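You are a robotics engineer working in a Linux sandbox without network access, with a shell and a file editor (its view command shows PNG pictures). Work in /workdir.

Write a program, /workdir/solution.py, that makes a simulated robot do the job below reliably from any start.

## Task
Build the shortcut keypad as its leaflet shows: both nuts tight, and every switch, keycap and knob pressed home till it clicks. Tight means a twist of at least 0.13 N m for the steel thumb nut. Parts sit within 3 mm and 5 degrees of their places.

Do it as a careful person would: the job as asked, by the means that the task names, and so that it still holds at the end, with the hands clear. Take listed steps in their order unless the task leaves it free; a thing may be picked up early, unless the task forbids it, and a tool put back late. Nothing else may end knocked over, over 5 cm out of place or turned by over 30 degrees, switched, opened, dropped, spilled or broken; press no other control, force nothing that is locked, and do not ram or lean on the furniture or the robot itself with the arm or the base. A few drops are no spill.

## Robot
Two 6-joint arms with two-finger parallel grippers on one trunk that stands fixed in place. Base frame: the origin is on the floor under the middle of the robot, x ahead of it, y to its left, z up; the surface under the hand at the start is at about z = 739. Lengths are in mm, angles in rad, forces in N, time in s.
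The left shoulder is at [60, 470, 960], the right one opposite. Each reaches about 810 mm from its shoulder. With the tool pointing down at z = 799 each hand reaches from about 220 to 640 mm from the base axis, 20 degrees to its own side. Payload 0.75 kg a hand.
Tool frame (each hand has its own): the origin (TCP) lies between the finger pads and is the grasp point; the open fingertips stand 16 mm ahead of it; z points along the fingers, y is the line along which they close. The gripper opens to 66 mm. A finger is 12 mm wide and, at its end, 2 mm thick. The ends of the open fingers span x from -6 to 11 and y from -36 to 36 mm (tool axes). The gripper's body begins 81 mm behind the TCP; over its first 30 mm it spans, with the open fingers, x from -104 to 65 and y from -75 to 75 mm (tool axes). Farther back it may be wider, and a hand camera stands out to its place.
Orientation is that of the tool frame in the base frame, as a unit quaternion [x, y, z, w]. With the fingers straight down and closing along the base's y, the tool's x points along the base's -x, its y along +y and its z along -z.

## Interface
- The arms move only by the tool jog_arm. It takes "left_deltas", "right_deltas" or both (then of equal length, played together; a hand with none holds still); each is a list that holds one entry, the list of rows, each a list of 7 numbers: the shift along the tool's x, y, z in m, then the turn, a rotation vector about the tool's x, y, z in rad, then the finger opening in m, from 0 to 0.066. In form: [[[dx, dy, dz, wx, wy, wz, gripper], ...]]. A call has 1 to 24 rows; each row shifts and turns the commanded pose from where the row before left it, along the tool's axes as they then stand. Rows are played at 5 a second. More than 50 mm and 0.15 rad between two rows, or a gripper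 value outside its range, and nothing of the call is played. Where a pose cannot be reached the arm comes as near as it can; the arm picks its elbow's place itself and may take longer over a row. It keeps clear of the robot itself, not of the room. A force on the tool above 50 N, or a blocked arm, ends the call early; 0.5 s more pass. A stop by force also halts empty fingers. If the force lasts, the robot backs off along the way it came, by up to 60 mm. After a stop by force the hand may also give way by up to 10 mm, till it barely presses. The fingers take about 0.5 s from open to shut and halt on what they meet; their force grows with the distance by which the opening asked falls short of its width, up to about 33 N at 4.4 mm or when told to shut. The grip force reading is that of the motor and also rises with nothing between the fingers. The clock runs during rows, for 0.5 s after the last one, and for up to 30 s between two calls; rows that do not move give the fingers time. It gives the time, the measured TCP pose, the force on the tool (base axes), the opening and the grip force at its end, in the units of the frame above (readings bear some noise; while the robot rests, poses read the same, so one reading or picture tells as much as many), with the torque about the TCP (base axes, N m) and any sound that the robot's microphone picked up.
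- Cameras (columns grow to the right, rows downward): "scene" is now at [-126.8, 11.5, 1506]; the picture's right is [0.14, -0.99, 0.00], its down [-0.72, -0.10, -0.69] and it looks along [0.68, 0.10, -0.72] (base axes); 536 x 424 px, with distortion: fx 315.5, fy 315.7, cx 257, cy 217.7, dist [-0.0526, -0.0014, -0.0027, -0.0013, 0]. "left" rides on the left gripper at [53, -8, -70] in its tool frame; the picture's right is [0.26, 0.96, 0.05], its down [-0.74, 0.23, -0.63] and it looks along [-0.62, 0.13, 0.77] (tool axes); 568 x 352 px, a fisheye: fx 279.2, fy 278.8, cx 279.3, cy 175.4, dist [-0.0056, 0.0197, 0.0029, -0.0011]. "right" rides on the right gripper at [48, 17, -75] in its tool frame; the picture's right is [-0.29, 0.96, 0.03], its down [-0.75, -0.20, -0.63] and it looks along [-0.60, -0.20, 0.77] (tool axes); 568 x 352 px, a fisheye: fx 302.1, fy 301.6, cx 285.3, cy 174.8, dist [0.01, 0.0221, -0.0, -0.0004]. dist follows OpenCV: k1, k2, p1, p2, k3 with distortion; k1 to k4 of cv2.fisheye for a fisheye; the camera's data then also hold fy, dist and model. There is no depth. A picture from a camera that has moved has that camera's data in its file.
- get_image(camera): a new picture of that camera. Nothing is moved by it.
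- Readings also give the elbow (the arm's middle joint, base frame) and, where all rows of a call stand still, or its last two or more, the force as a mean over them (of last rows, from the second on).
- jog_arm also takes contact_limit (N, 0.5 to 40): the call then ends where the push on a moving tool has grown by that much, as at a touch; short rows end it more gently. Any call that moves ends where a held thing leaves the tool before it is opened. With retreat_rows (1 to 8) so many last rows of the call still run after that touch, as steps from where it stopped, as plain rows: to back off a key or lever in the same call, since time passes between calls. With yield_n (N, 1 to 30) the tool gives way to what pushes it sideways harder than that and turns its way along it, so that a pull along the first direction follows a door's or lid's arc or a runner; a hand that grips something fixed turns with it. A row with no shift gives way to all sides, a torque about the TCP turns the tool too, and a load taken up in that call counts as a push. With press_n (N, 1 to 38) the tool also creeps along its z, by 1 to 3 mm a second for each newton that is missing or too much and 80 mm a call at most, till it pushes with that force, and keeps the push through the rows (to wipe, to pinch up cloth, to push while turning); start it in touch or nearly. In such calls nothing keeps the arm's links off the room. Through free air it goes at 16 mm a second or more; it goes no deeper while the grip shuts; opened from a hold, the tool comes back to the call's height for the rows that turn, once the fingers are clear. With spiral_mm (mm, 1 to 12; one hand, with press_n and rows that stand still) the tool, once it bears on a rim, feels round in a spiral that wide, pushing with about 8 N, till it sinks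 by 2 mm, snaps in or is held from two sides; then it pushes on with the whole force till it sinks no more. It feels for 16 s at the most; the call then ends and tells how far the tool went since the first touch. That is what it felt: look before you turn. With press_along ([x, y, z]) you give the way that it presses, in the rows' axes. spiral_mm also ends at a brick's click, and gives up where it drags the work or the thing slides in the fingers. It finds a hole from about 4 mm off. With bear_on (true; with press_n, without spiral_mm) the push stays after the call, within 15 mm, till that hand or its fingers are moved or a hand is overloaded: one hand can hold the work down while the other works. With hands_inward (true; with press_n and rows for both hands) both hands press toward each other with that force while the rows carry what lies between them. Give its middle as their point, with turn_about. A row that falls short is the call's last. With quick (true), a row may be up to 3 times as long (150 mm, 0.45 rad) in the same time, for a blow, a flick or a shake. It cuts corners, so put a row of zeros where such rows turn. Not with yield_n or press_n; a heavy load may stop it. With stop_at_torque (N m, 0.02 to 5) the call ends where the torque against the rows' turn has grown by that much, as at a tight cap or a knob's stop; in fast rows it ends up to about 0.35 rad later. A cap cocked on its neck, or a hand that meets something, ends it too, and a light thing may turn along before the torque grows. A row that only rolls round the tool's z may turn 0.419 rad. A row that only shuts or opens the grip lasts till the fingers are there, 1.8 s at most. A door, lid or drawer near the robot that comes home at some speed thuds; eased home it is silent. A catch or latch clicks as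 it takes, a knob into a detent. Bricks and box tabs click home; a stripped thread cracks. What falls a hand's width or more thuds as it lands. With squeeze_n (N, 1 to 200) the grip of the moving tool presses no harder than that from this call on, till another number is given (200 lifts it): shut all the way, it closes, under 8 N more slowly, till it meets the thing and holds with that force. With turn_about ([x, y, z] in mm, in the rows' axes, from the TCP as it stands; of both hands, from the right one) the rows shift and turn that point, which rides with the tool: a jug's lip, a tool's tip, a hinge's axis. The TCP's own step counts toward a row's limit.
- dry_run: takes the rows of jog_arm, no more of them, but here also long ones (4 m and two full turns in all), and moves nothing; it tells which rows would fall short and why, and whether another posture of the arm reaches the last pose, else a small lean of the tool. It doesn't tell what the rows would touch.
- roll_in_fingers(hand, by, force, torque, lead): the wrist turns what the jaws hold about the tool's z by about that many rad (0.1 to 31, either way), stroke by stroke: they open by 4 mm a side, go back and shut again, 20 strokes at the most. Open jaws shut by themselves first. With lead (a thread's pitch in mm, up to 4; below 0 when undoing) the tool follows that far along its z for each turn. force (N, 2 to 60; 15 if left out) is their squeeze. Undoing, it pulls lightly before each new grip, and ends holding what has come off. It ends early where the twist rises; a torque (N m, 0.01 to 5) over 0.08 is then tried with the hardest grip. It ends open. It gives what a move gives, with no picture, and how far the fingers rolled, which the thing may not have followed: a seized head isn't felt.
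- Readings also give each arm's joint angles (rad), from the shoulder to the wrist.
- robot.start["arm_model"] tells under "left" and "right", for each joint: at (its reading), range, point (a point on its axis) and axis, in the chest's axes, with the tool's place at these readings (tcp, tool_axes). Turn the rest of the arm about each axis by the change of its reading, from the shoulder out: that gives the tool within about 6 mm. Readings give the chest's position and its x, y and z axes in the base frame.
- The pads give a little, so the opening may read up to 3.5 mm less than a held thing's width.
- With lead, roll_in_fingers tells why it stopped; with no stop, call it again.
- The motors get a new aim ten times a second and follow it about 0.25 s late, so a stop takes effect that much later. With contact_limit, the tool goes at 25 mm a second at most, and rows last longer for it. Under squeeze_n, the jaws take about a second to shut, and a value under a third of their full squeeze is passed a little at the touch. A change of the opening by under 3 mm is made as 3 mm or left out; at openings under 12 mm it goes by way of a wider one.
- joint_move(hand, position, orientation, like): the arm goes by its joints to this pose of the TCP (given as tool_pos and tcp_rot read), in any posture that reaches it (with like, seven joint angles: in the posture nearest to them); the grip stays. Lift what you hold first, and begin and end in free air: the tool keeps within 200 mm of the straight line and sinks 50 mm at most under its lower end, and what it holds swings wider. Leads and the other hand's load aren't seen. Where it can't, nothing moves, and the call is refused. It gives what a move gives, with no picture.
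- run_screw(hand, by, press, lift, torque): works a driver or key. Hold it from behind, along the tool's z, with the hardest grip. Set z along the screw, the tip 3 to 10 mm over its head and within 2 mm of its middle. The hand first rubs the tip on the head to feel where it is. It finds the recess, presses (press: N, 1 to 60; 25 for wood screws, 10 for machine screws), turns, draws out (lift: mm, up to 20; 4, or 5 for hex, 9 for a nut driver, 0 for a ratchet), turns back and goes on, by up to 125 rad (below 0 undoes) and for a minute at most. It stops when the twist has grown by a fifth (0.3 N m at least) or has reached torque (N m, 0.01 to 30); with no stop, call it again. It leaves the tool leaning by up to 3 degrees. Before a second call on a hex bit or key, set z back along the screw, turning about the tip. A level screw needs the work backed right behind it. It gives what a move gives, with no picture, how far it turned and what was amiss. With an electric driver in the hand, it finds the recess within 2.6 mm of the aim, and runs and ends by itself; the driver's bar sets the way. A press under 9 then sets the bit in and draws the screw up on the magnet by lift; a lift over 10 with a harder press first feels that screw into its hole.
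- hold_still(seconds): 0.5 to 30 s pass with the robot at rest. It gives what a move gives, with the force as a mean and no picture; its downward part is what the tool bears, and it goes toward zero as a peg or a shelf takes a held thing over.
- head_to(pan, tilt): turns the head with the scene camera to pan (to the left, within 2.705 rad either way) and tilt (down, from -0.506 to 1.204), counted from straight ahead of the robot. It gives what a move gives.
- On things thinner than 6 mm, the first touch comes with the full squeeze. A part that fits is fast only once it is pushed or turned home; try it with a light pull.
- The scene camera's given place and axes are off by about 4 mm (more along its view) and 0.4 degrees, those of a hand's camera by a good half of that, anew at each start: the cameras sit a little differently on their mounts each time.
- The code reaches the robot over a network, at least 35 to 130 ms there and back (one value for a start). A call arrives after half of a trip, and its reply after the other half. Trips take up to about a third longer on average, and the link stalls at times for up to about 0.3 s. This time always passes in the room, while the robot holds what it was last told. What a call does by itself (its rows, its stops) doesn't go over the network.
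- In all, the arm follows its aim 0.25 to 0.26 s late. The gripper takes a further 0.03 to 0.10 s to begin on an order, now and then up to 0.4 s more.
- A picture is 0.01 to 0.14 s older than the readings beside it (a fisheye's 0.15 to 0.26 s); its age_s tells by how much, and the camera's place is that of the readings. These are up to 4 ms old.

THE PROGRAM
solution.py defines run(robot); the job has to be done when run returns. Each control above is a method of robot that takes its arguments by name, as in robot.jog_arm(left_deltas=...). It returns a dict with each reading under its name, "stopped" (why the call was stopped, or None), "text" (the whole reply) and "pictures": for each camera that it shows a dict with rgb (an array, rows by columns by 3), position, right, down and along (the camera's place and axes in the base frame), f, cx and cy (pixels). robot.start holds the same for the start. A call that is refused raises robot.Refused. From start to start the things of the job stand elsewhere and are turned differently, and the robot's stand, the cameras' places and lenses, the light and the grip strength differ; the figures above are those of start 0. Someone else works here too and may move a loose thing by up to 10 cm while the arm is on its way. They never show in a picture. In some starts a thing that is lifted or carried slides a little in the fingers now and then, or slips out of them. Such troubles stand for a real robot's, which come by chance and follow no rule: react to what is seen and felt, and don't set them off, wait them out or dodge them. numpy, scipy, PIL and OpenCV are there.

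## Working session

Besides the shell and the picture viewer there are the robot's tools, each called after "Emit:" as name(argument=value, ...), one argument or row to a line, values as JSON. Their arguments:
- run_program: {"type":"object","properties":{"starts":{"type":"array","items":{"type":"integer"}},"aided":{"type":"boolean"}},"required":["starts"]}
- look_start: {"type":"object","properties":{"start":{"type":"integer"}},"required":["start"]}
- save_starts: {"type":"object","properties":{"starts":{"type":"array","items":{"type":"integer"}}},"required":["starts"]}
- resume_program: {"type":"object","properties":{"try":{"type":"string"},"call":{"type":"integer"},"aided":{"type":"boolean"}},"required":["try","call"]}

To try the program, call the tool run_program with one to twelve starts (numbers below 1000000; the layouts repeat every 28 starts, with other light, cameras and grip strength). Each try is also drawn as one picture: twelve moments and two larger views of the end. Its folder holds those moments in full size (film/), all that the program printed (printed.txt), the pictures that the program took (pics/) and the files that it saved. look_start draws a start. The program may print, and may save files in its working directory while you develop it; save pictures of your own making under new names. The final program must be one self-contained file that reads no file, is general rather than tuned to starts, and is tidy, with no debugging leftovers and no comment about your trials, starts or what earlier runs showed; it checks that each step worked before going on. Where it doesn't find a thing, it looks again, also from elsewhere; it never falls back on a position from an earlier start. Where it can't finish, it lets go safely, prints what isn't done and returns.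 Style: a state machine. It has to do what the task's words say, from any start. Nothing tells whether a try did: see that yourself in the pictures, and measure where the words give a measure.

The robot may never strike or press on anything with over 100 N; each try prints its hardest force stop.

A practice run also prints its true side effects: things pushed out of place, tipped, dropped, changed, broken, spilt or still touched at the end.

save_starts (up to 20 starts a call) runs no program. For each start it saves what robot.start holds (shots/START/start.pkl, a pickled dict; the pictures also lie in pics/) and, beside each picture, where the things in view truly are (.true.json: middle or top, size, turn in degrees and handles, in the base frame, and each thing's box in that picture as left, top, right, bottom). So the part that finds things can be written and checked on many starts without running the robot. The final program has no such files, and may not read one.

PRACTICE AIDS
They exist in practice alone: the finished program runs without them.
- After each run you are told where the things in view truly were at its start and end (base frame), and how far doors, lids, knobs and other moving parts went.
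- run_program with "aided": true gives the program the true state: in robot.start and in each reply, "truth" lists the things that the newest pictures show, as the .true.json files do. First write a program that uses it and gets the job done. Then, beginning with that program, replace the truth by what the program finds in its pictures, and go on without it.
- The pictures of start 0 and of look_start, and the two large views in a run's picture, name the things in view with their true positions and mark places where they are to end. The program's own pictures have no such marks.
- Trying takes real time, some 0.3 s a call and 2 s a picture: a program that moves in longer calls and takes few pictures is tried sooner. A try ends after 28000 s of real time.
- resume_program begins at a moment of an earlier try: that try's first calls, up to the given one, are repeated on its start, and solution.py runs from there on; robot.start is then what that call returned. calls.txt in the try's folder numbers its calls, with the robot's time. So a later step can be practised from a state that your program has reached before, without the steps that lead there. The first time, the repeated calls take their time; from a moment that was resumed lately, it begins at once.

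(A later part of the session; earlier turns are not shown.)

View /workdir/tmp/m0.png

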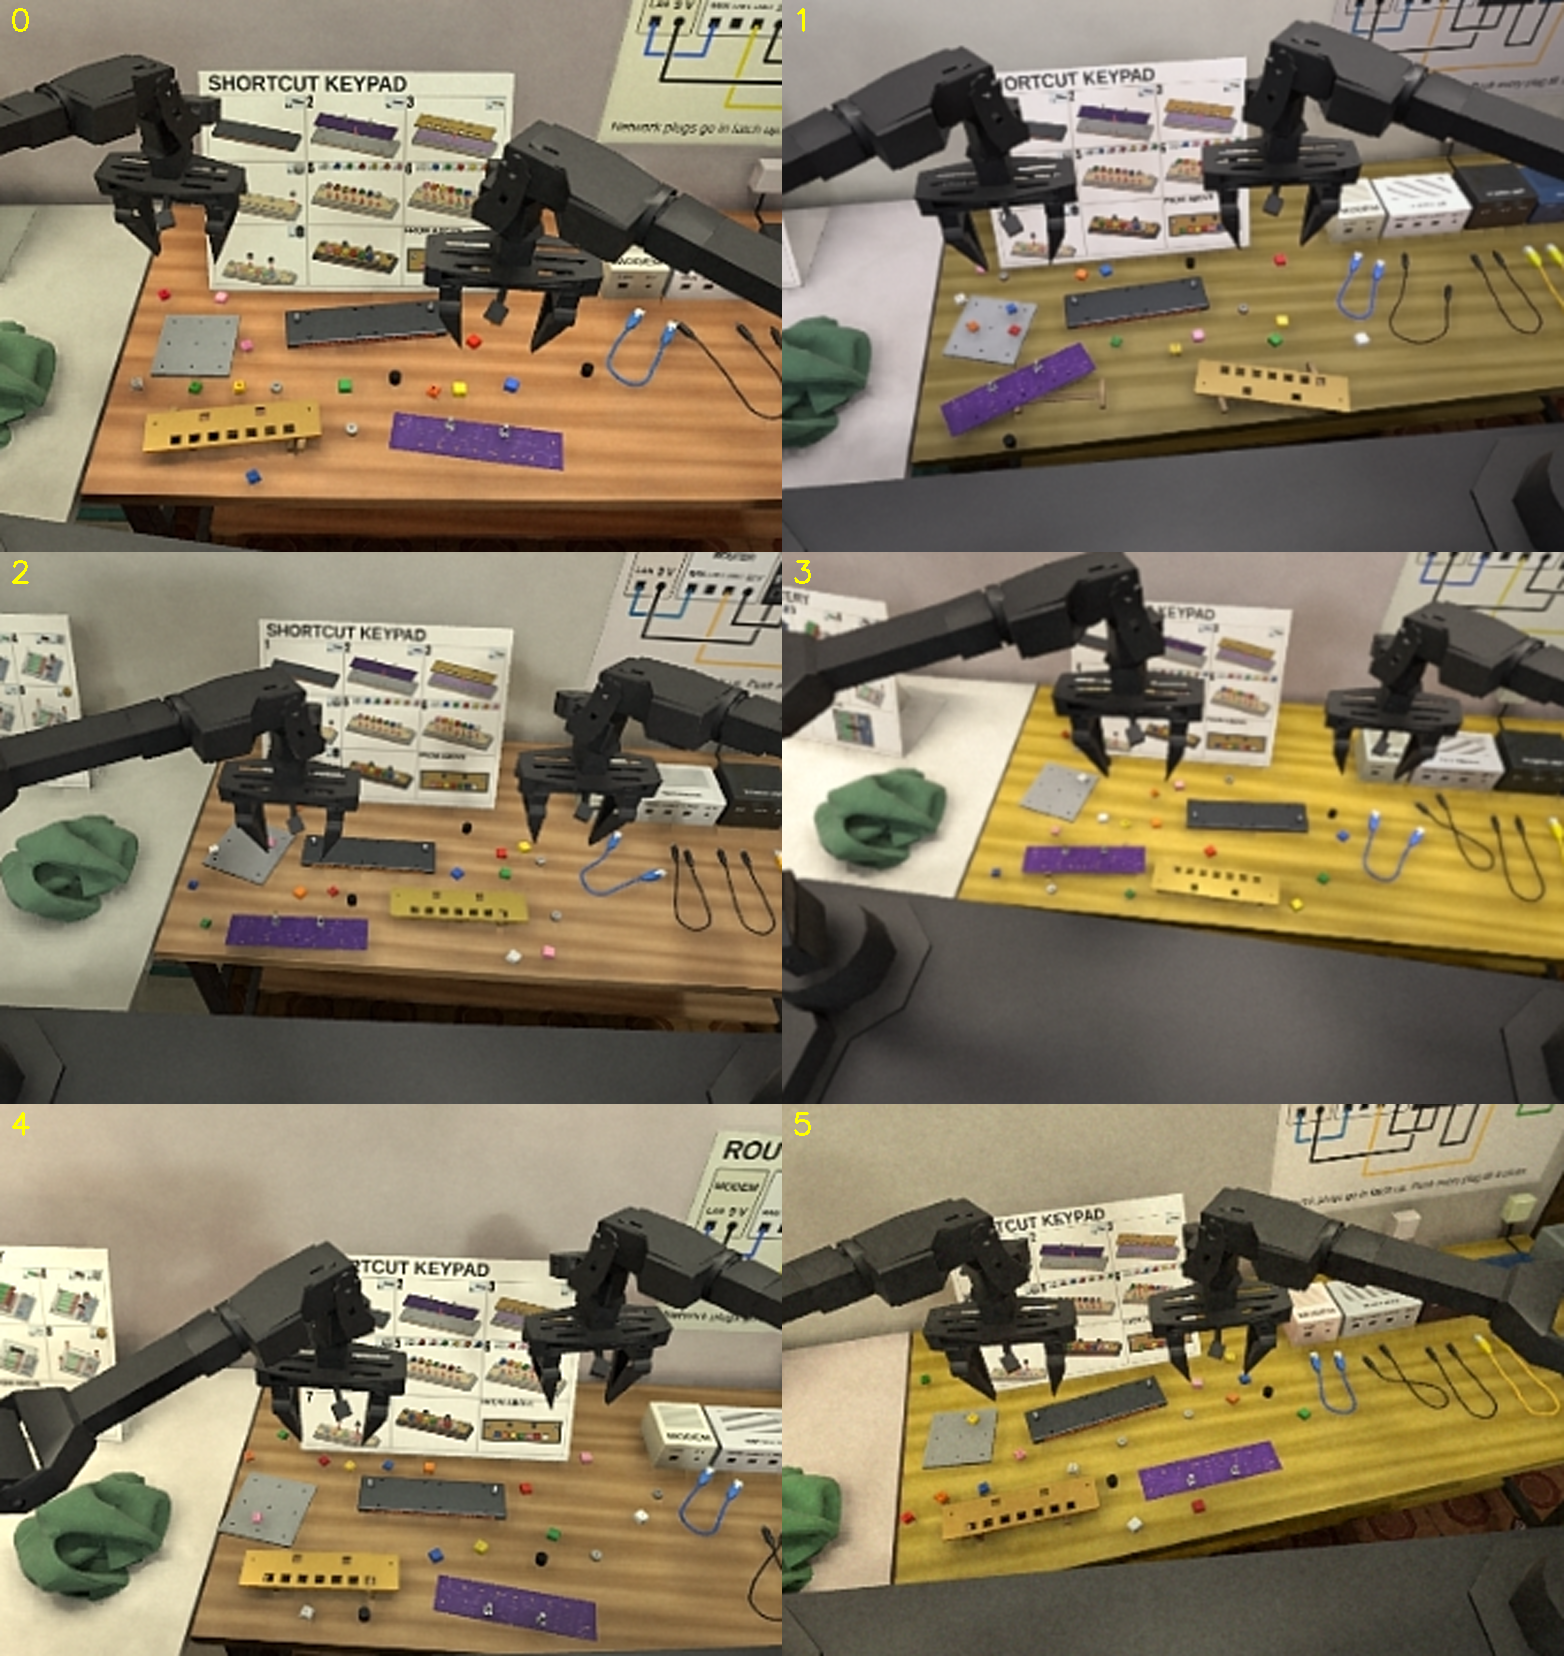

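View /workdir/tmp/m1.png

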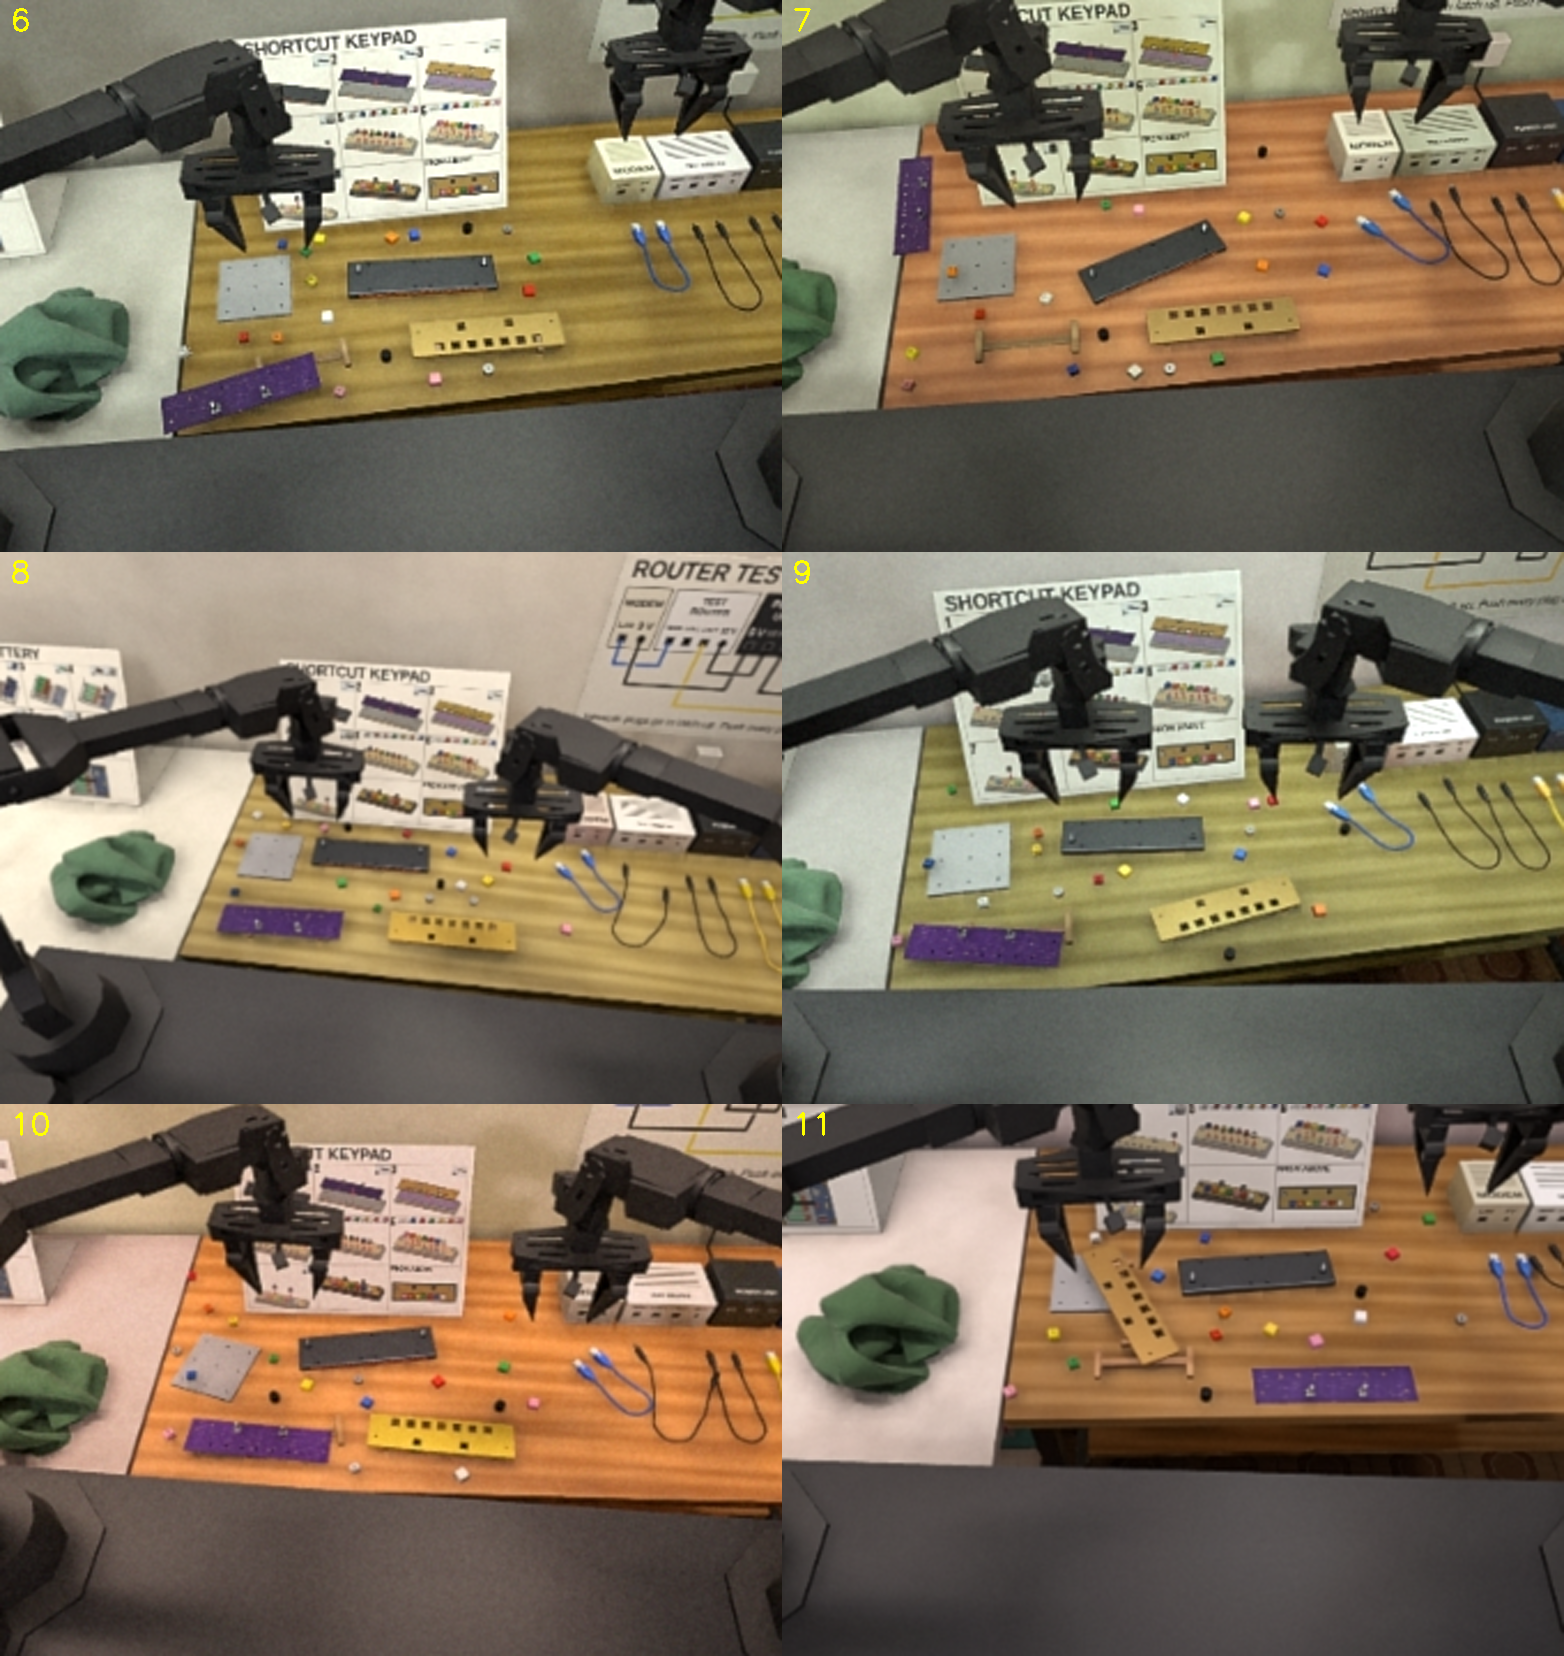

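Emit:
save_starts(
  starts=[12,13,14,15,16,17,18,19,20,21,22,23,24,25,26,27],
)

```text
shots/12: start.pkl, pics/000_scene.true.json, pics/000_right.true.json, pics/000_left.true.json
shots/13: start.pkl, pics/000_scene.true.json, pics/000_right.true.json, pics/000_left.true.json
shots/14: start.pkl, pics/000_scene.true.json, pics/000_right.true.json, pics/000_left.true.json
shots/15: start.pkl, pics/000_scene.true.json, pics/000_right.true.json, pics/000_left.true.json
shots/16: start.pkl, pics/000_scene.true.json, pics/000_right.true.json, pics/000_left.true.json
shots/17: start.pkl, pics/000_scene.true.json, pics/000_right.true.json, pics/000_left.true.json
shots/18: start.pkl, pics/000_scene.true.json, pics/000_right.true.json, pics/000_left.true.json
shots/19: start.pkl, pics/000_scene.true.json, pics/000_right.true.json, pics/000_left.true.json
shots/20: start.pkl, pics/000_scene.true.json, pics/000_right.true.json, pics/000_left.true.json
shots/21: start.pkl, pics/000_scene.true.json, pics/000_right.true.json, pics/000_left.true.json
shots/22: start.pkl, pics/000_scene.true.json, pics/000_right.true.json, pics/000_left.true.json
shots/23: start.pkl, pics/000_scene.true.json, pics/000_right.true.json, pics/000_left.true.json
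shots/24: start.pkl, pics/000_scene.true.json, pics/000_right.true.json, pics/000_left.true.json
shots/25: start.pkl, pics/000_scene.true.json, pics/000_right.true.json, pics/000_left.true.json
shots/26: start.pkl, pics/000_scene.true.json, pics/000_right.true.json, pics/000_left.true.json
shots/27: start.pkl, pics/000_scene.true.json, pics/000_right.true.json, pics/000_left.true.json
```

```bash
cd /workdir; mkdir -p dev; cat > dev/util.py <<'E'
import cv2, numpy as np, pickle, json
def proj(cam, P):
    P=np.asarray(P,float); d=P-np.asarray(cam['position'])
    x=d@np.asarray(cam['right']); y=d@np.asarray(cam['down']); z=d@np.asarray(cam['along'])
    k=cam['dist']
    if cam['model']=='fisheye':
        r=np.hypot(x,y)+1e-12; th=np.arctan2(r,z); t2=th*th
        td=th*(1+t2*(k[0]+t2*(k[1]+t2*(k[2]+t2*k[3]))))
        a=x/r*td; b=y/r*td
    else:
        x=x/z;y=y/z;r2=x*x+y*y
        s=1+r2*(k[0]+r2*(k[1]+r2*k[4]))
        a=x*s+2*k[2]*x*y+k[3]*(r2+2*x*x); b=y*s+k[2]*(r2+2*y*y)+2*k[3]*x*y
    return np.stack([cam['f']*a+cam['cx'],cam['fy']*b+cam['cy']],-1)
def ortho(cam,z,x0,x1,y0,y1,res):
    xs=np.arange(x1,x0,-res); ys=np.arange(y1,y0,-res)
    X,Y=np.meshgrid(xs,ys,indexing='ij')
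    uv=proj(cam,np.stack([X,Y,np.full_like(X,z,dtype=float)],-1)).astype(np.float32)
    return cv2.remap(cam['rgb'],uv[...,0],uv[...,1],cv2.INTER_CUBIC)
def start(s): return pickle.load(open(f'/workdir/shots/{s}/start.pkl','rb'))
def truth(s):
    names={}
    for c in ['scene','left','right']:
        d=json.load(open(f'/workdir/shots/{s}/pics/000_{c}.true.json'))
        for x in d['things']: names[(x['name'],tuple(x['centre']))]=x
    return list(names.values())
E
python3 -c "
import sys; sys.path.insert(0,'dev')
from util import *
ims=[]
for s in range(28):
  st=start(s); T=truth(s)
  b=[t for t in T if t['name']=='keypad base'][0]
  p=[t for t in T if t['name']=='switch plate'][0]
  c=[t for t in T if 'circuit' in t['name']][0]
  z=b['foot_top_z'][0]
  P=np.array([t['centre'] for t in T])
  print(s,z,b['size'][0],'base',b['centre'][:2],b['yaw'],'pcb',c['centre'][:2],c['yaw'],c['tilt'],c['foot_top_z'][0]-z,'pl',p['centre'][:2],p['yaw'],p['tilt'],p['foot_top_z'][0]-z,P.min(0)[:2],P.max(0)[:2],[(t['name'],t['tilt']) for t in T[3:] if t['tilt']],[st['pictures'][k]['f'] for k in ('scene','left','right')])
  if s>=12:
    im=ortho(st['pictures']['scene'],z,180,800,b['centre'][1]-450,b['centre'][1]+450,1.75)[...,::-1].copy()
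    cv2.putText(im,str(s),(10,30),0,1,(0,255,255),2)
    ims.append(im)
ims+= [ims[0]*0]*2
cv2.imwrite('tmp/m0.png',np.vstack([np.hstack(ims[i:i+3]) for i in range(0,18,3)]))
"

```

```text
0 739.0 226.0 base [575.0, 106.0] -76.0 pcb [401.0, -58.0] -91.0 0 0.0 pl [367.0, 244.0] -75.0 0 20.0 [308. -80.] [612. 410.] [] [315.5, 279.2, 302.1]
1 737.0 232.0 base [494.0, -1.0] -85.0 pcb [346.0, 177.0] -64.0 0 10.0 pl [314.0, -190.0] 76.0 0 9.0 [ 314. -257.] [591. 286.] [] [260.0, 280.6, 289.0]
2 730.0 227.0 base [531.0, 34.0] -92.0 pcb [365.0, 137.0] -90.0 0 9.0 pl [425.0, -112.0] -91.0 0 10.0 [ 347. -268.] [663. 321.] [] [255.3, 281.5, 298.0]
3 725.0 222.0 base [469.0, -45.0] 96.0 pcb [330.0, 227.0] -82.0 0 11.0 pl [315.0, -3.0] 90.0 0 11.0 [ 266. -220.] [625. 371.] [] [226.6, 288.1, 294.0]
4 737.0 231.0 base [475.0, -86.0] -95.0 pcb [287.0, -186.0] 77.0 0 0.0 pl [338.0, 82.0] -93.0 0 20.0 [ 281. -448.] [617. 216.] [] [263.7, 279.6, 280.4]
5 740.0 232.0 base [502.0, 78.0] -74.0 pcb [366.0, -99.0] 100.0 0 0.0 pl [313.0, 185.0] -81.0 0 20.0 [ 301. -269.] [602. 378.] [] [252.2, 291.6, 284.2]
6 737.0 230.0 base [459.0, -68.0] -91.0 pcb [278.0, 200.0] 102.0 4 0.0 pl [339.0, -151.0] -90.0 0 10.0 [ 266. -251.] [552. 286.] [] [266.3, 284.8, 302.3]
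7 738.0 218.0 base [434.0, -18.0] -67.0 pcb [581.0, 357.0] -174.0 0 0.0 pl [320.0, -108.0] 92.0 0 9.0 [ 250. -269.] [581. 357.] [] [273.2, 307.2, 281.1]
8 737.0 235.0 base [493.0, 134.0] -88.0 pcb [318.0, 273.0] 92.0 0 10.0 pl [331.0, -36.0] 91.0 0 9.0 [ 318. -241.] [575. 394.] [] [214.8, 274.5, 291.8]
9 737.0 220.0 base [474.0, 52.0] 91.0 pcb [282.0, 250.0] -92.0 3 4.0 pl [339.0, -83.0] -73.0 0 10.0 [ 282. -217.] [573. 372.] [] [269.8, 287.9, 276.7]
10 728.0 232.0 base [490.0, 88.0] -79.0 pcb [296.0, 234.0] -90.0 3 4.0 pl [323.0, -42.0] 89.0 0 11.0 [ 261. -188.] [640. 432.] [] [252.0, 279.9, 312.9]
11 733.0 233.0 base [559.0, -103.0] 97.0 pcb [364.0, -204.0] 93.0 0 0.0 pl [488.0, 87.0] 28.0 6 8.0 [ 333. -398.] [712. 235.] [] [284.4, 295.7, 273.4]
12 728.0 219.0 base [455.0, 37.0] -86.0 pcb [310.0, 190.0] -94.0 0 9.0 pl [322.0, -120.0] -85.0 0 9.0 [ 310. -302.] [656. 354.] [('orange key switch', 81)] [236.4, 309.1, 291.0]
13 728.0 234.0 base [466.0, -12.0] -110.0 pcb [331.0, 137.0] 73.0 0 10.0 pl [304.0, -106.0] 80.0 0 10.0 [ 230. -257.] [547. 327.] [] [242.1, 285.7, 285.1]
14 730.0 231.0 base [488.0, -34.0] -100.0 pcb [287.0, 191.0] 90.0 0 -1.0 pl [350.0, -152.0] 91.0 0 10.0 [ 287. -298.] [572. 249.] [] [238.6, 292.7, 301.9]
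15 730.0 224.0 base [467.0, 90.0] -86.0 pcb [370.0, 309.0] -103.0 0 10.0 pl [315.0, 32.0] -99.0 0 10.0 [233. -64.] [729. 426.] [] [287.4, 281.1, 296.2]
16 742.0 226.0 base [470.0, -113.0] -110.0 pcb [346.0, 30.0] -100.0 0 10.0 pl [272.0, -226.0] 77.0 0 10.0 [ 272. -451.] [592. 207.] [] [238.7, 277.7, 304.5]
17 732.0 236.0 base [443.0, 78.0] -109.0 pcb [372.0, 270.0] 111.0 5 0.0 pl [313.0, -68.0] 86.0 0 11.0 [ 261. -241.] [677. 375.] [] [254.2, 283.8, 293.9]
18 740.0 233.0 base [519.0, 73.0] -72.0 pcb [304.0, 138.0] 104.0 0 9.0 pl [369.0, -116.0] -82.0 0 10.0 [ 268. -282.] [712. 278.] [] [243.7, 289.5, 292.1]
19 741.0 234.0 base [562.0, -29.0] -103.0 pcb [392.0, 176.0] 66.0 0 10.0 pl [319.0, -103.0] 74.0 0 10.0 [ 319. -267.] [700. 302.] [] [264.4, 299.7, 311.2]
20 743.0 224.0 base [508.0, 8.0] -85.0 pcb [382.0, -96.0] 86.0 0 0.0 pl [337.0, 189.0] -91.0 0 20.0 [ 334. -246.] [652. 304.] [] [242.4, 290.5, 284.3]
21 744.0 227.0 base [493.0, -58.0] -85.0 pcb [329.0, -165.0] -83.0 0 0.0 pl [324.0, 99.0] 88.0 3 11.0 [ 269. -323.] [612. 278.] [] [226.6, 303.5, 295.2]
22 728.0 232.0 base [479.0, 108.0] -82.0 pcb [291.0, 258.0] 97.0 0 10.0 pl [324.0, -34.0] -85.0 0 10.0 [ 247. -118.] [625. 392.] [] [264.5, 304.8, 312.8]
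23 725.0 226.0 base [439.0, 34.0] -96.0 pcb [286.0, 196.0] -91.0 0 10.0 pl [274.0, -90.0] 86.0 0 10.0 [ 274. -283.] [597. 349.] [] [293.2, 301.3, 275.6]
24 730.0 230.0 base [392.0, -114.0] -97.0 pcb [265.0, -226.0] 91.0 0 0.0 pl [294.0, 129.0] 89.0 7 5.0 [ 201. -381.] [574. 221.] [] [291.8, 285.3, 289.5]
25 734.0 218.0 base [554.0, 31.0] -88.0 pcb [396.0, 149.0] -96.0 0 10.0 pl [371.0, -95.0] 88.0 0 10.0 [ 307. -273.] [636. 329.] [] [266.0, 316.1, 293.8]
26 745.0 232.0 base [459.0, 48.0] 110.0 pcb [367.0, -110.0] -78.0 0 0.0 pl [301.0, 243.0] 98.0 3 12.0 [ 301. -281.] [602. 336.] [] [209.4, 276.4, 279.3]
27 743.0 219.0 base [487.0, -23.0] -90.0 pcb [311.0, 101.0] -81.0 0 11.0 pl [335.0, -146.0] 85.0 0 10.0 [ 311. -343.] [657. 237.] [] [253.0, 306.7, 295.5]
```

View /workdir/tmp/m0.png

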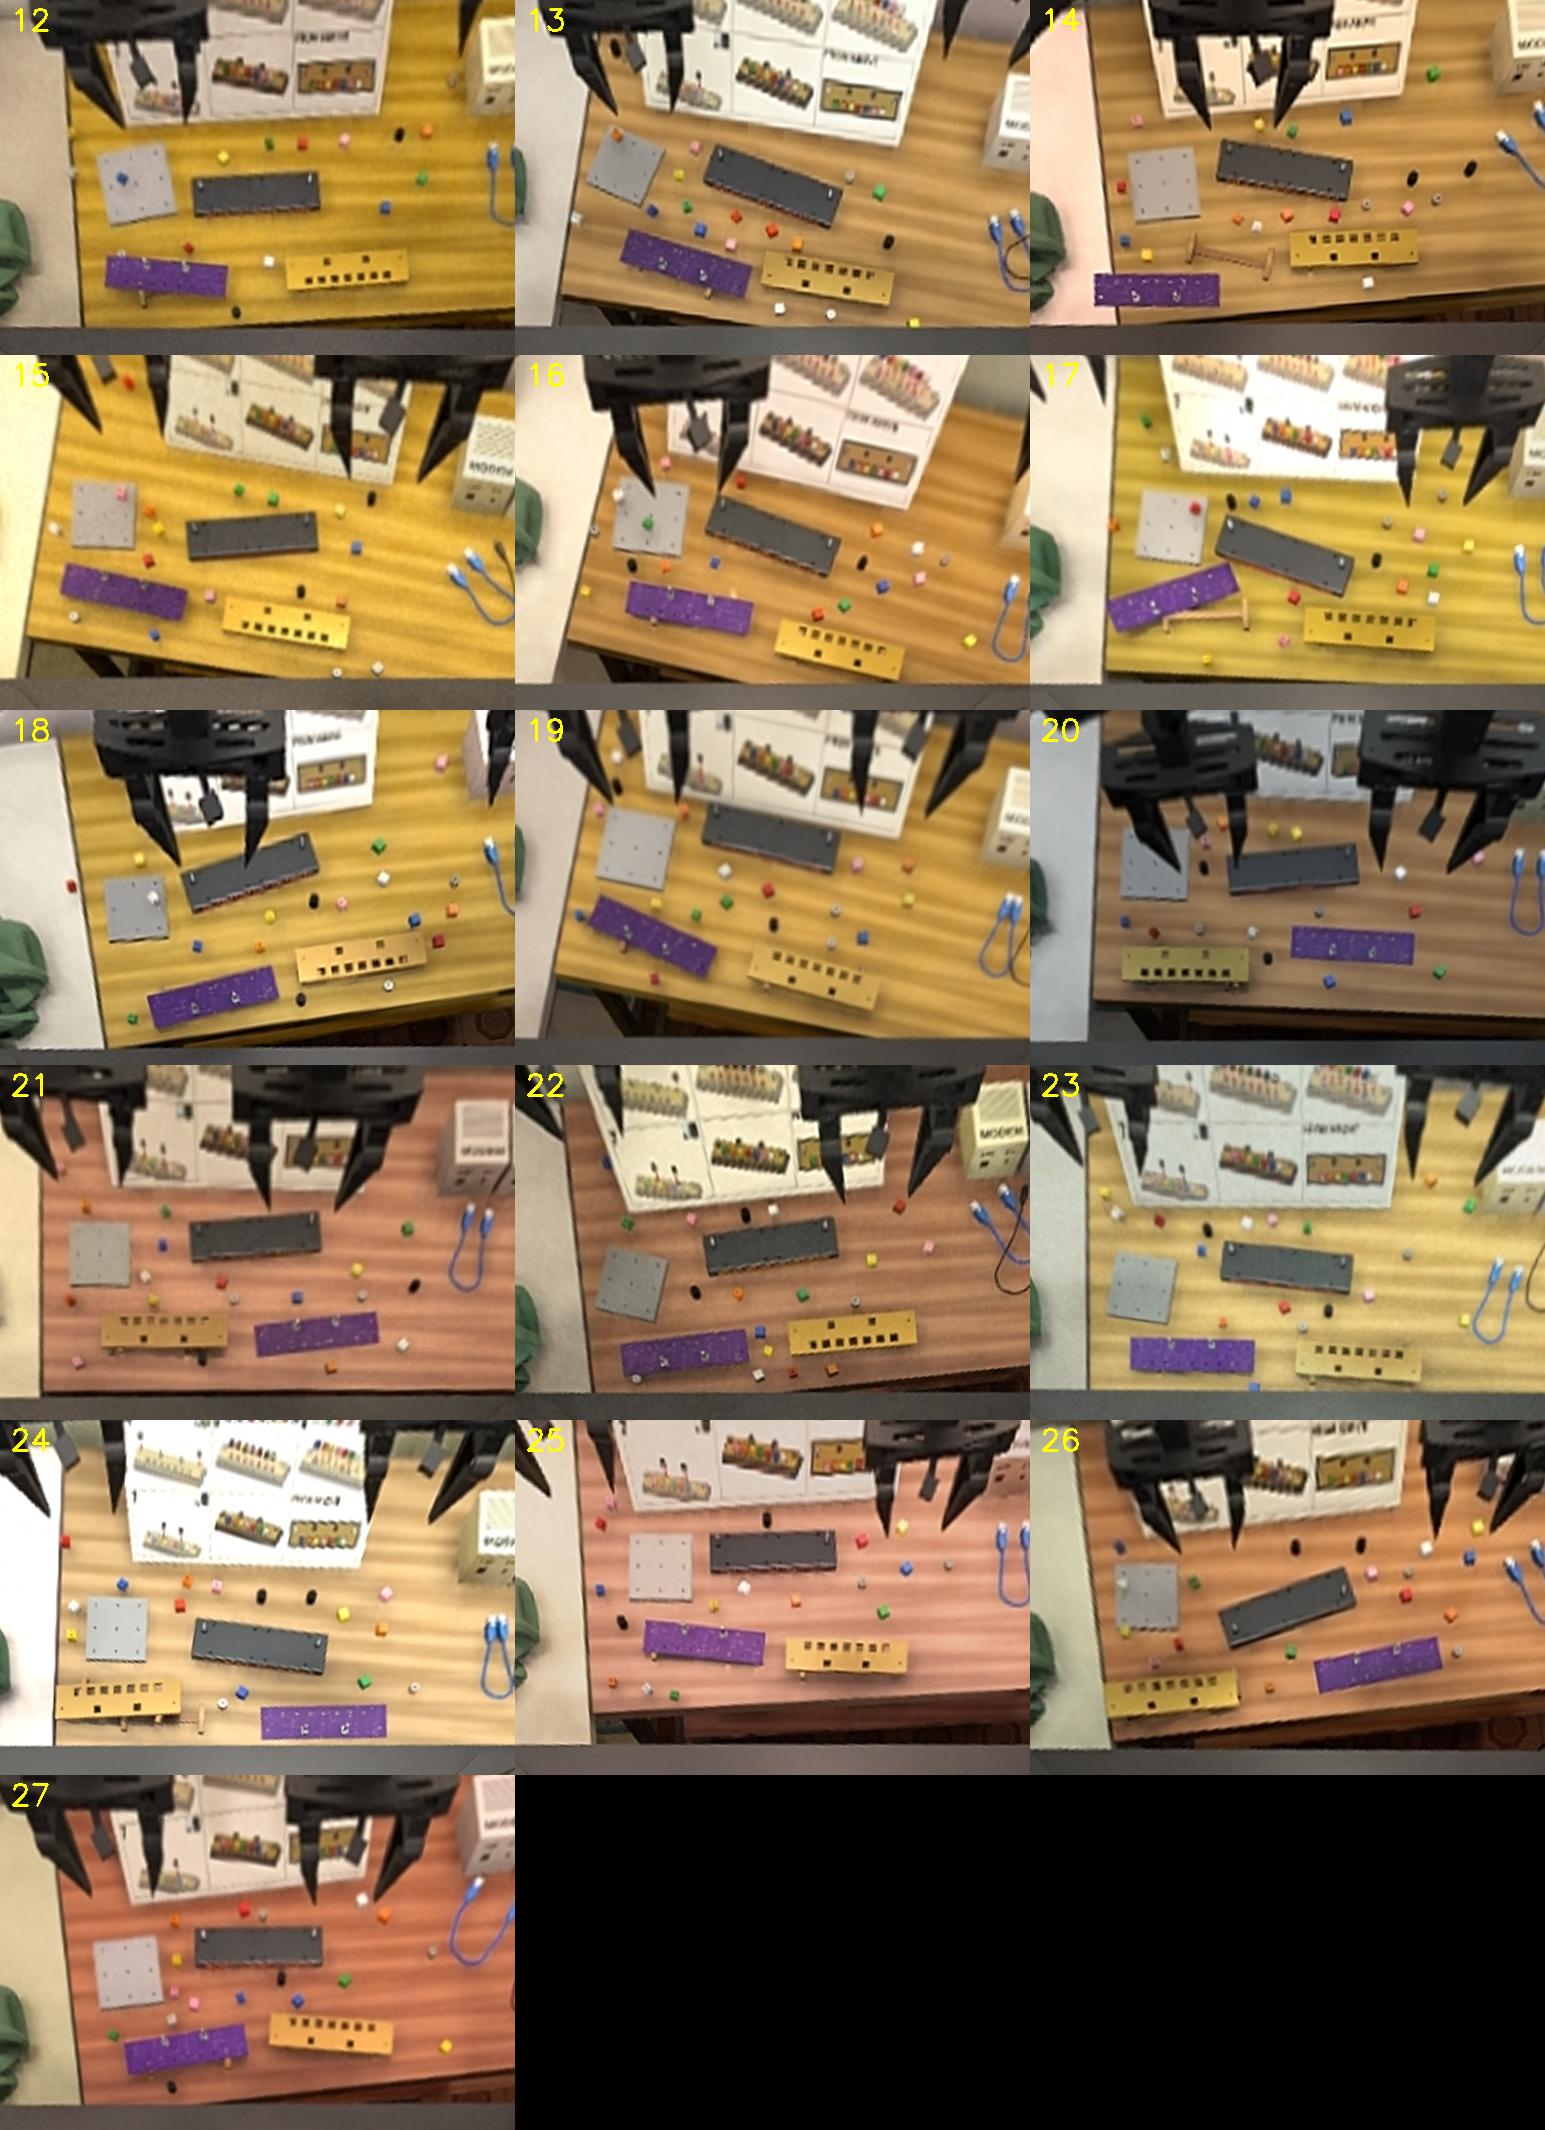

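```bash
cd /workdir; cat > dev/ex_base.py <<'E'
import numpy as np, cv2, time, pickle, os, sys
from scipy.spatial.transform import Rotation as Rot
np.set_printoptions(precision=2,suppress=True,linewidth=200)
DOWN=np.diag([-1.,1,-1])
def rz(a): return Rot.from_rotvec([0,0,a]).as_matrix()
def ry(a): return Rot.from_rotvec([0,a,0]).as_matrix()
LOG=[]
class Arm:
    def __init__(s,robot,side):
        s.r=robot; s.side=side; s.take(robot.start); s.cp=s.p.copy(); s.cR=s.R.copy(); s.g=s.gap
    def take(s,r):
        s.last=r; s.p=np.array(r[s.side+'_tool_pos'],float); s.R=Rot.from_quat(r[s.side+'_tcp_rot']).as_matrix(); s.gap=r[s.side+'_finger_gap']; s.F=np.array(r[s.side+'_contact_force'])
    def rows(s,p,R,g,step=30,astep=0.12,n=1):
        rv=Rot.from_matrix(s.cR.T@R).as_rotvec(); d=p-s.cp
        n=max(n,int(np.ceil(np.linalg.norm(d)/step)),int(np.ceil(np.linalg.norm(rv)/astep)))
        out=[]
        for i in range(n):
            Ri=s.cR@Rot.from_rotvec(rv*i/n).as_matrix()
            out.append([*map(float,Ri.T@d/n/1000),*map(float,rv/n),g/1000])
        return out
    def go(s,p=None,R=None,g=None,step=30,n=1,tag='',still=0,**kw):
        p=s.cp if p is None else np.array(p,float); R=s.cR if R is None else R; g=s.g if g is None else g
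        rows=s.rows(p,R,g,step,n=n)+[[0,0,0,0,0,0,g/1000]]*still
        for i in range(0,len(rows),24):
            t=time.time()
            r=s.r.jog_arm(**{s.side+'_deltas':[rows[i:i+24]]},**kw); s.take(r)
            if r['stopped']: break
        s.cp=p.copy(); s.cR=R.copy(); s.g=g
        print(tag,s.side,'t',r['t'],'cmd',p,'err',s.p-p,'rot',np.degrees(Rot.from_matrix(s.R@R.T).as_rotvec()),'F',s.F,'gap',s.gap,r['stopped'],list(r['pictures']),'%.1fs'%(time.time()-t))
        LOG.append(('go',tag,s.side,p,R,r))
        return r
    def pic(s,tag='',cam=None):
        t=time.time()
        r=s.r.get_image(camera=cam or s.side); LOG.append(('pic',tag,s.side,s.cp,s.cR,r)); print('pic',tag,'%.1fs'%(time.time()-t))
        return r
def dump(): pickle.dump(LOG,open('log.pkl','wb'))
E
cat > dev/ex1.py <<'E'
def run(robot):
    print(os.getcwd(), os.path.exists('/workdir/dev/util.py'), os.cpu_count())
    L=Arm(robot,'left'); R=Arm(robot,'right')
    r=R.go([300,-400,1000]); print(r['text']); print(r.keys())
    L.go([300,500,1000])
    r=L.pic('scene','scene'); print(r['text']); print(r.keys()); print(r.get('truth'))
    L.go([400,250,900],DOWN); L.pic('a')
    L.go(); L.go(); L.go()
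    L.go([400,250,830],DOWN); L.pic('b')
    L.go([367,244,830],rz(np.radians(-75))@DOWN); L.pic('c')
    L.go([446,207,800],DOWN); L.pic('nut')
    L.go([437,255,790],DOWN); L.pic('sw')
    L.go([560,106,860],DOWN); L.pic('base')
    L.go([300,450,950],DOWN)
    R.go([401,-58,830],DOWN); R.pic('pcb')
    R.go([476,-20,800],DOWN); R.pic('cap')
    R.go([480,50,810],DOWN); R.pic('knob')
    R.go([540,30,860],ry(-0.3)@DOWN); R.pic('leaf')
    R.go([540,100,940],ry(-0.6)@DOWN); R.pic('leaf2')
    dump()
E
cat dev/ex_base.py dev/ex1.py > solution.py
```

```text
(no output)
```

Emit:
run_program(
  starts=[0],
  aided=true,
)

```text
start 0: the program ran to its end; ended at 32 s after 29 calls; force stops 0; side effects: none; picture: runs/004_start0/film.png
truly, at the start (base frame, mm): keypad base middle [575.0, 106.0, 753.0], turned -76.0 degrees; keypad circuit board middle [401.0, -58.0, 749.0], turned -91.0 degrees; switch plate middle [367.0, 244.0, 762.0], turned -75.0 degrees; steel thumb nut middle [446.0, 207.0, 744.0], turned 48.0 degrees; steel thumb nut middle [393.0, 99.0, 744.0], turned -71.0 degrees; pink key switch middle [510.0, 263.0, 748.0], turned -145.0 degrees; orange key switch middle [465.0, 1.0, 748.0], turned -21.0 degrees; yellow key switch middle [437.0, 255.0, 748.0], turned 15.0 degrees; red key switch middle [591.0, 410.0, 748.0], turned 41.0 degrees; green key switch middle [428.0, 313.0, 748.0], turned -95.0 degrees; blue key switch middle [308.0, 205.0, 748.0], turned -52.0 degrees; white key switch middle [424.0, 392.0, 748.0], turned 22.0 degrees; pink keycap middle [600.0, 325.0, 744.0], turned 82.0 degrees; orange keycap middle [612.0, -80.0, 744.0], turned 96.0 degrees; yellow keycap middle [476.0, -33.0, 744.0], turned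 4.0 degrees; red keycap middle [565.0, -49.0, 744.0], turned -130.0 degrees
truly, at the end (base frame, mm): keypad base middle [575.0, 106.0, 753.0], turned -76.0 degrees; keypad circuit board middle [401.0, -58.0, 749.0], turned -91.0 degrees; switch plate middle [367.0, 244.0, 762.0], turned -75.0 degrees; steel thumb nut middle [446.0, 207.0, 744.0], turned 48.0 degrees; pink key switch middle [510.0, 263.0, 748.0], turned -145.0 degrees; orange key switch middle [465.0, 1.0, 748.0], turned -21.0 degrees; yellow key switch middle [437.0, 255.0, 748.0], turned 15.0 degrees; red key switch middle [591.0, 410.0, 748.0], turned 41.0 degrees; green key switch middle [428.0, 313.0, 748.0], turned -95.0 degrees; blue key switch middle [308.0, 205.0, 748.0], turned -52.0 degrees; white key switch middle [424.0, 392.0, 748.0], turned 22.0 degrees; pink keycap middle [600.0, 325.0, 744.0], turned 82.0 degrees; orange keycap middle [612.0, -80.0, 744.0], turned 96.0 degrees; yellow keycap middle [476.0, -33.0, 744.0], turned 4.0 degrees; red keycap middle [565.0, -49.0, 744.0], turned -130.0 degrees; green keycap middle [462.0, 118.0, 744.0], turned -80.0 degrees
ame': 'pink keycap', 'centre': [600.0, 325.0, 744.0], 'size': [17.0, 17.0, 9.0], 'yaw': 82.0, 'tilt': 0, 'foot_top_z': [739.0, 748.0]}, {'name': 'orange keycap', 'centre': [612.0, -80.0, 744.0], 'size': [17.0, 17.0, 9.0], 'yaw': 96.0, 'tilt': 0, 'foot_top_z': [739.0, 748.0]}, {'name': 'yellow keycap', 'centre': [476.0, -33.0, 744.0], 'size': [17.0, 17.0, 9.0], 'yaw': 4.0, 'tilt': 0, 'foot_top_z': [739.0, 748.0]}, {'name': 'red keycap', 'centre': [565.0, -49.0, 744.0], 'size': [17.0, 17.0, 9.0], 'yaw': -130.0, 'tilt': 0, 'foot_top_z': [739.0, 748.0]}]
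 left t 7.9 cmd [400. 250. 900.] err [-1.8  1.6  3. ] rot [0. 0. 0.] F [-7.2  5.9 -0.2] gap 66.0 None [] 1.2s
pic a 0.7s
 left t 8.8 cmd [400. 250. 900.] err [-1.2  0.4  2.8] rot [ 0.   -0.11  0.  ] F [-7.8  5.5  0.3] gap 66.0 None [] 0.4s
 left t 9.5 cmd [400. 250. 900.] err [-1.2  0.4  2.8] rot [ 0.   -0.11  0.  ] F [-7.6  5.7  0.2] gap 66.0 None [] 0.4s
 left t 10.3 cmd [400. 250. 900.] err [-1.2  0.4  2.8] rot [ 0.   -0.11  0.  ] F [-8.4  5.5  0.5] gap 66.0 None [] 0.4s
 left t 11.4 cmd [400. 250. 830.] err [ 2.2 -1.7  8.7] rot [-0.46 -0.8   0.  ] F [ 2.2 -0.5  3.9] gap 66.0 None [] 0.6s
pic b 0.7s
 left t 14.2 cmd [367. 244. 830.] err [-0.1  2.9 -5.8] rot [0.9  0.61 0.53] F [ 9.2 -5.6 -3.9] gap 66.0 None [] 1.3s
pic c 0.6s
 left t 17.1 cmd [446. 207. 800.] err [-0.1 -0.5  4.2] rot [ 0.   -0.46 -0.57] F [-9.8  6.5  1.3] gap 66.0 None [] 1.2s
pic nut 0.8s
 left t 18.1 cmd [437. 255. 790.] err [-0.4  1.6 -8.7] rot [0.69 1.03 0.  ] F [10.5 -5.2 -4.7] gap 66.0 None [] 0.5s
pic sw 0.6s
 left t 20.2 cmd [560. 106. 860.] err [-12.1  20.   -3.9] rot [0.23 0.   0.11] F [-3.4  2.7  0.7] gap 66.0 None [] 1.0s
pic base 0.6s
 left t 23.9 cmd [300. 450. 950.] err [-9.7 13.7 -8.9] rot [-0.46 -0.23  0.  ] F [ 8.3 -1.  -0.8] gap 66.0 None [] 1.8s
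 right t 27.2 cmd [401. -58. 830.] err [-1.1 -0.3  5.5] rot [ 0.34  0.11 -0.11] F [ -7.4 -10.3   0.2] gap 66.0 None [] 1.8s
pic pcb 0.6s
 right t 28.5 cmd [476. -20. 800.] err [-8.7 -2.5  8.6] rot [ 0.57 -0.23  0.  ] F [-6.5 -8.5  0.7] gap 66.0 None [] 0.7s
pic cap 0.7s
 right t 29.4 cmd [480.  50. 810.] err [-12.7 -73.   -2.5] rot [ 0.57 -0.11  0.  ] F [-7.7 -6.7  2.1] gap 66.0 None [] 0.4s
pic knob 0.6s
 right t 30.8 cmd [540.  30. 860.] err [-18.4 -76.4 -24.1] rot [-0.68  1.56 -0.1 ] F [13.5 15.  -1.7] gap 66.0 None [] 0.7s
pic leaf 0.6s
 right t 32.1 cmd [540. 100. 940.] err [ -15.5 -109.2  -38.7] rot [0.83 8.03 0.02] F [ -7.7 -10.1   0.1] gap 66.0 None [] 0.6s
pic leaf2 0.8s
```

```bash
cd /workdir/runs/004_start0; ls . pics film; cut -c1-400 printed.txt | head -50; cat calls.txt | cut -c1-200 | head -12
```

```text
.:
calls.txt
film
film.png
log.pkl
pics
printed.txt
solution.py

film:
00_0s.png
01_5s.png
02_5s.png
03_5s.png
04_11s.png
05_11s.png
06_17s.png
07_17s.png
08_24s.png
09_29s.png
10_29s.png
11_32s.png

pics:
000_left.json
000_left.png
000_right.json
000_right.png
000_scene.json
000_scene.png
004_scene.json
004_scene.png
006_left.json
006_left.png
012_left.json
012_left.png
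014_left.json
014_left.png
017_left.json
017_left.png
019_left.json
019_left.png
021_left.json
021_left.png
025_right.json
025_right.png
027_right.json
027_right.png
030_right.json
030_right.png
032_right.json
032_right.png
034_right.json
034_right.png
/workdir/runs/004_start0 True 2
 right t 3.0 cmd [ 300. -400. 1000.] err [1.3 1.  0.3] rot [0.69 0.   0.11] F [6.5 2.4 1. ] gap 66.0 None [] 1.6s
t: 3.0
left_tool_pos: [449.3, 291.7, 979.6]
left_tcp_rot: [0.0, 1.0, 0.004, -0.006]
left_contact_force: [-1.6, 1.2, -1.1]
left_torque: [-0.05, -0.04, 0.01]
left_finger_gap: 66.0
left_gripper_force: 0.1
left_joint angles: [0.429, 0.265, 0.0, 1.489, -0.002, 1.401, 0.429]
left_elbow: [184.1, 413.0, 1234.2]
right_tool_pos: [301.3, -399.0, 1000.3]
right_tcp_rot: [-0.002, 1.0, 0.0, -0.004]
right_contact_force: [6.5, 2.4, 1.0]
right_torque: [-0.01, -0.28, -0.01]
right_finger_gap: 66.0
right_gripper_force: 0.1
right_joint angles: [0.283, -0.326, 0.0, 2.11, 0.003, 1.367, 0.279]
right_elbow: [22.0, -481.1, 1263.0]
right joints allow a turn about the tool's z of: [2.793, -3.316]
chest position: [-0.1, -0.2, 959.8]
chest axes: [[1.0, 0.0, 0.0], [0.0, 1.0, 0.0], [0.0, 0.0, 1.0]]
head pan, tilt: [0.141, 0.812]
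dict_keys(['stopped', 'text', 't', 'left_tool_pos', 'left_tcp_rot', 'left_contact_force', 'left_torque', 'left_finger_gap', 'left_gripper_force', 'left_joint angles', 'left_elbow', 'right_tool_pos', 'right_tcp_rot', 'right_contact_force', 'right_torque', 'right_finger_gap', 'right_gripper_force', 'right_joint angles', 'right_elbow', "right joints allow a turn about the tool's z of", 'chest positio
 left t 5.3 cmd [ 300.  500. 1000.] err [ 3.7 -1.6 -1.7] rot [-0.69  0.   -0.11] F [9.5 0.2 1. ] gap 66.0 None [] 1.2s
pic scene 0.6s
taken
dict_keys(['stopped', 'text', 'taken', 'truth', 'pictures'])
[{'name': 'keypad base', 'centre': [575.0, 106.0, 753.0], 'size': [226.0, 65.0, 29.0], 'yaw': -76.0, 'tilt': 0, 'foot_top_z': [739.0, 768.0]}, {'name': 'keypad circuit board', 'centre': [401.0, -58.0, 749.0], 'size': [215.0, 56.0, 20.0], 'yaw': -91.0, 'tilt': 0, 'foot_top_z': [739.0, 759.0]}, {'name': 'switch plate', 'centre': [367.0, 244.0, 762.0], 'size': [215.0, 56.0, 5.0], 'yaw': -75.0, 'tilt'
 left t 7.9 cmd [400. 250. 900.] err [-1.8  1.6  3. ] rot [0. 0. 0.] F [-7.2  5.9 -0.2] gap 66.0 None [] 1.2s
pic a 0.7s
 left t 8.8 cmd [400. 250. 900.] err [-1.2  0.4  2.8] rot [ 0.   -0.11  0.  ] F [-7.8  5.5  0.3] gap 66.0 None [] 0.4s
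 left t 9.5 cmd [400. 250. 900.] err [-1.2  0.4  2.8] rot [ 0.   -0.11  0.  ] F [-7.6  5.7  0.2] gap 66.0 None [] 0.4s
 left t 10.3 cmd [400. 250. 900.] err [-1.2  0.4  2.8] rot [ 0.   -0.11  0.  ] F [-8.4  5.5  0.5] gap 66.0 None [] 0.4s
 left t 11.4 cmd [400. 250. 830.] err [ 2.2 -1.7  8.7] rot [-0.46 -0.8   0.  ] F [ 2.2 -0.5  3.9] gap 66.0 None [] 0.6s
pic b 0.7s
 left t 14.2 cmd [367. 244. 830.] err [-0.1  2.9 -5.8] rot [0.9  0.61 0.53] F [ 9.2 -5.6 -3.9] gap 66.0 None [] 1.3s
pic c 0.6s
 left t 17.1 cmd [446. 207. 800.] err [-0.1 -0.5  4.2] rot [ 0.   -0.46 -0.57] F [-9.8  6.5  1.3] gap 66.0 None [] 1.2s
pic nut 0.8s
 left t 18.1 cmd [437. 255. 790.] err [-0.4  1.6 -8.7] rot [0.69 1.03 0.  ] F [10.5 -5.2 -4.7] gap 66.0 None [] 0.5s
pic sw 0.6s
 left t 20.2 cmd [560. 106. 860.] err [-12.1  20.   -3.9] rot [0.23 0.   0.11] F [-3.4  2.7  0.7] gap 66.0 None [] 1.0s
pic base 0.6s
 left t 23.9 cmd [300. 450. 950.] err [-9.7 13.7 -8.9] rot [-0.46 -0.23  0.  ] F [ 8.3 -1.  -0.8] gap 66.0 None [] 1.8s
 right t 27.2 cmd [401. -58. 830.] err [-1.1 -0.3  5.5] rot [ 0.34  0.11 -0.11] F [ -7.4 -10.3   0.2] gap 66.0 None [] 1.8s
pic pcb 0.6s
 right t 28.5 cmd [476. -20. 800.] err [-8.7 -2.5  8.6] rot [ 0.57 -0.23  0.  ] F [-6.5 -8.5  0.7] gap 66.0 None [] 0.7s
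pic cap 0.7s
 right t 29.4 cmd [480.  50. 810.] err [-12.7 -73.   -2.5] rot [ 0.57 -0.11  0.  ] F [-7.7 -6.7  2.1] gap 66.0 None [] 0.4s
1 3.0 s jog_arm
2 5.3 s jog_arm
3 5.4 s get_image
4 7.9 s jog_arm
5 8.0 s get_image
6 8.8 s jog_arm
7 9.5 s jog_arm
8 10.3 s jog_arm
9 11.4 s jog_arm
10 11.5 s get_image
11 14.2 s jog_arm
12 14.3 s get_image
```

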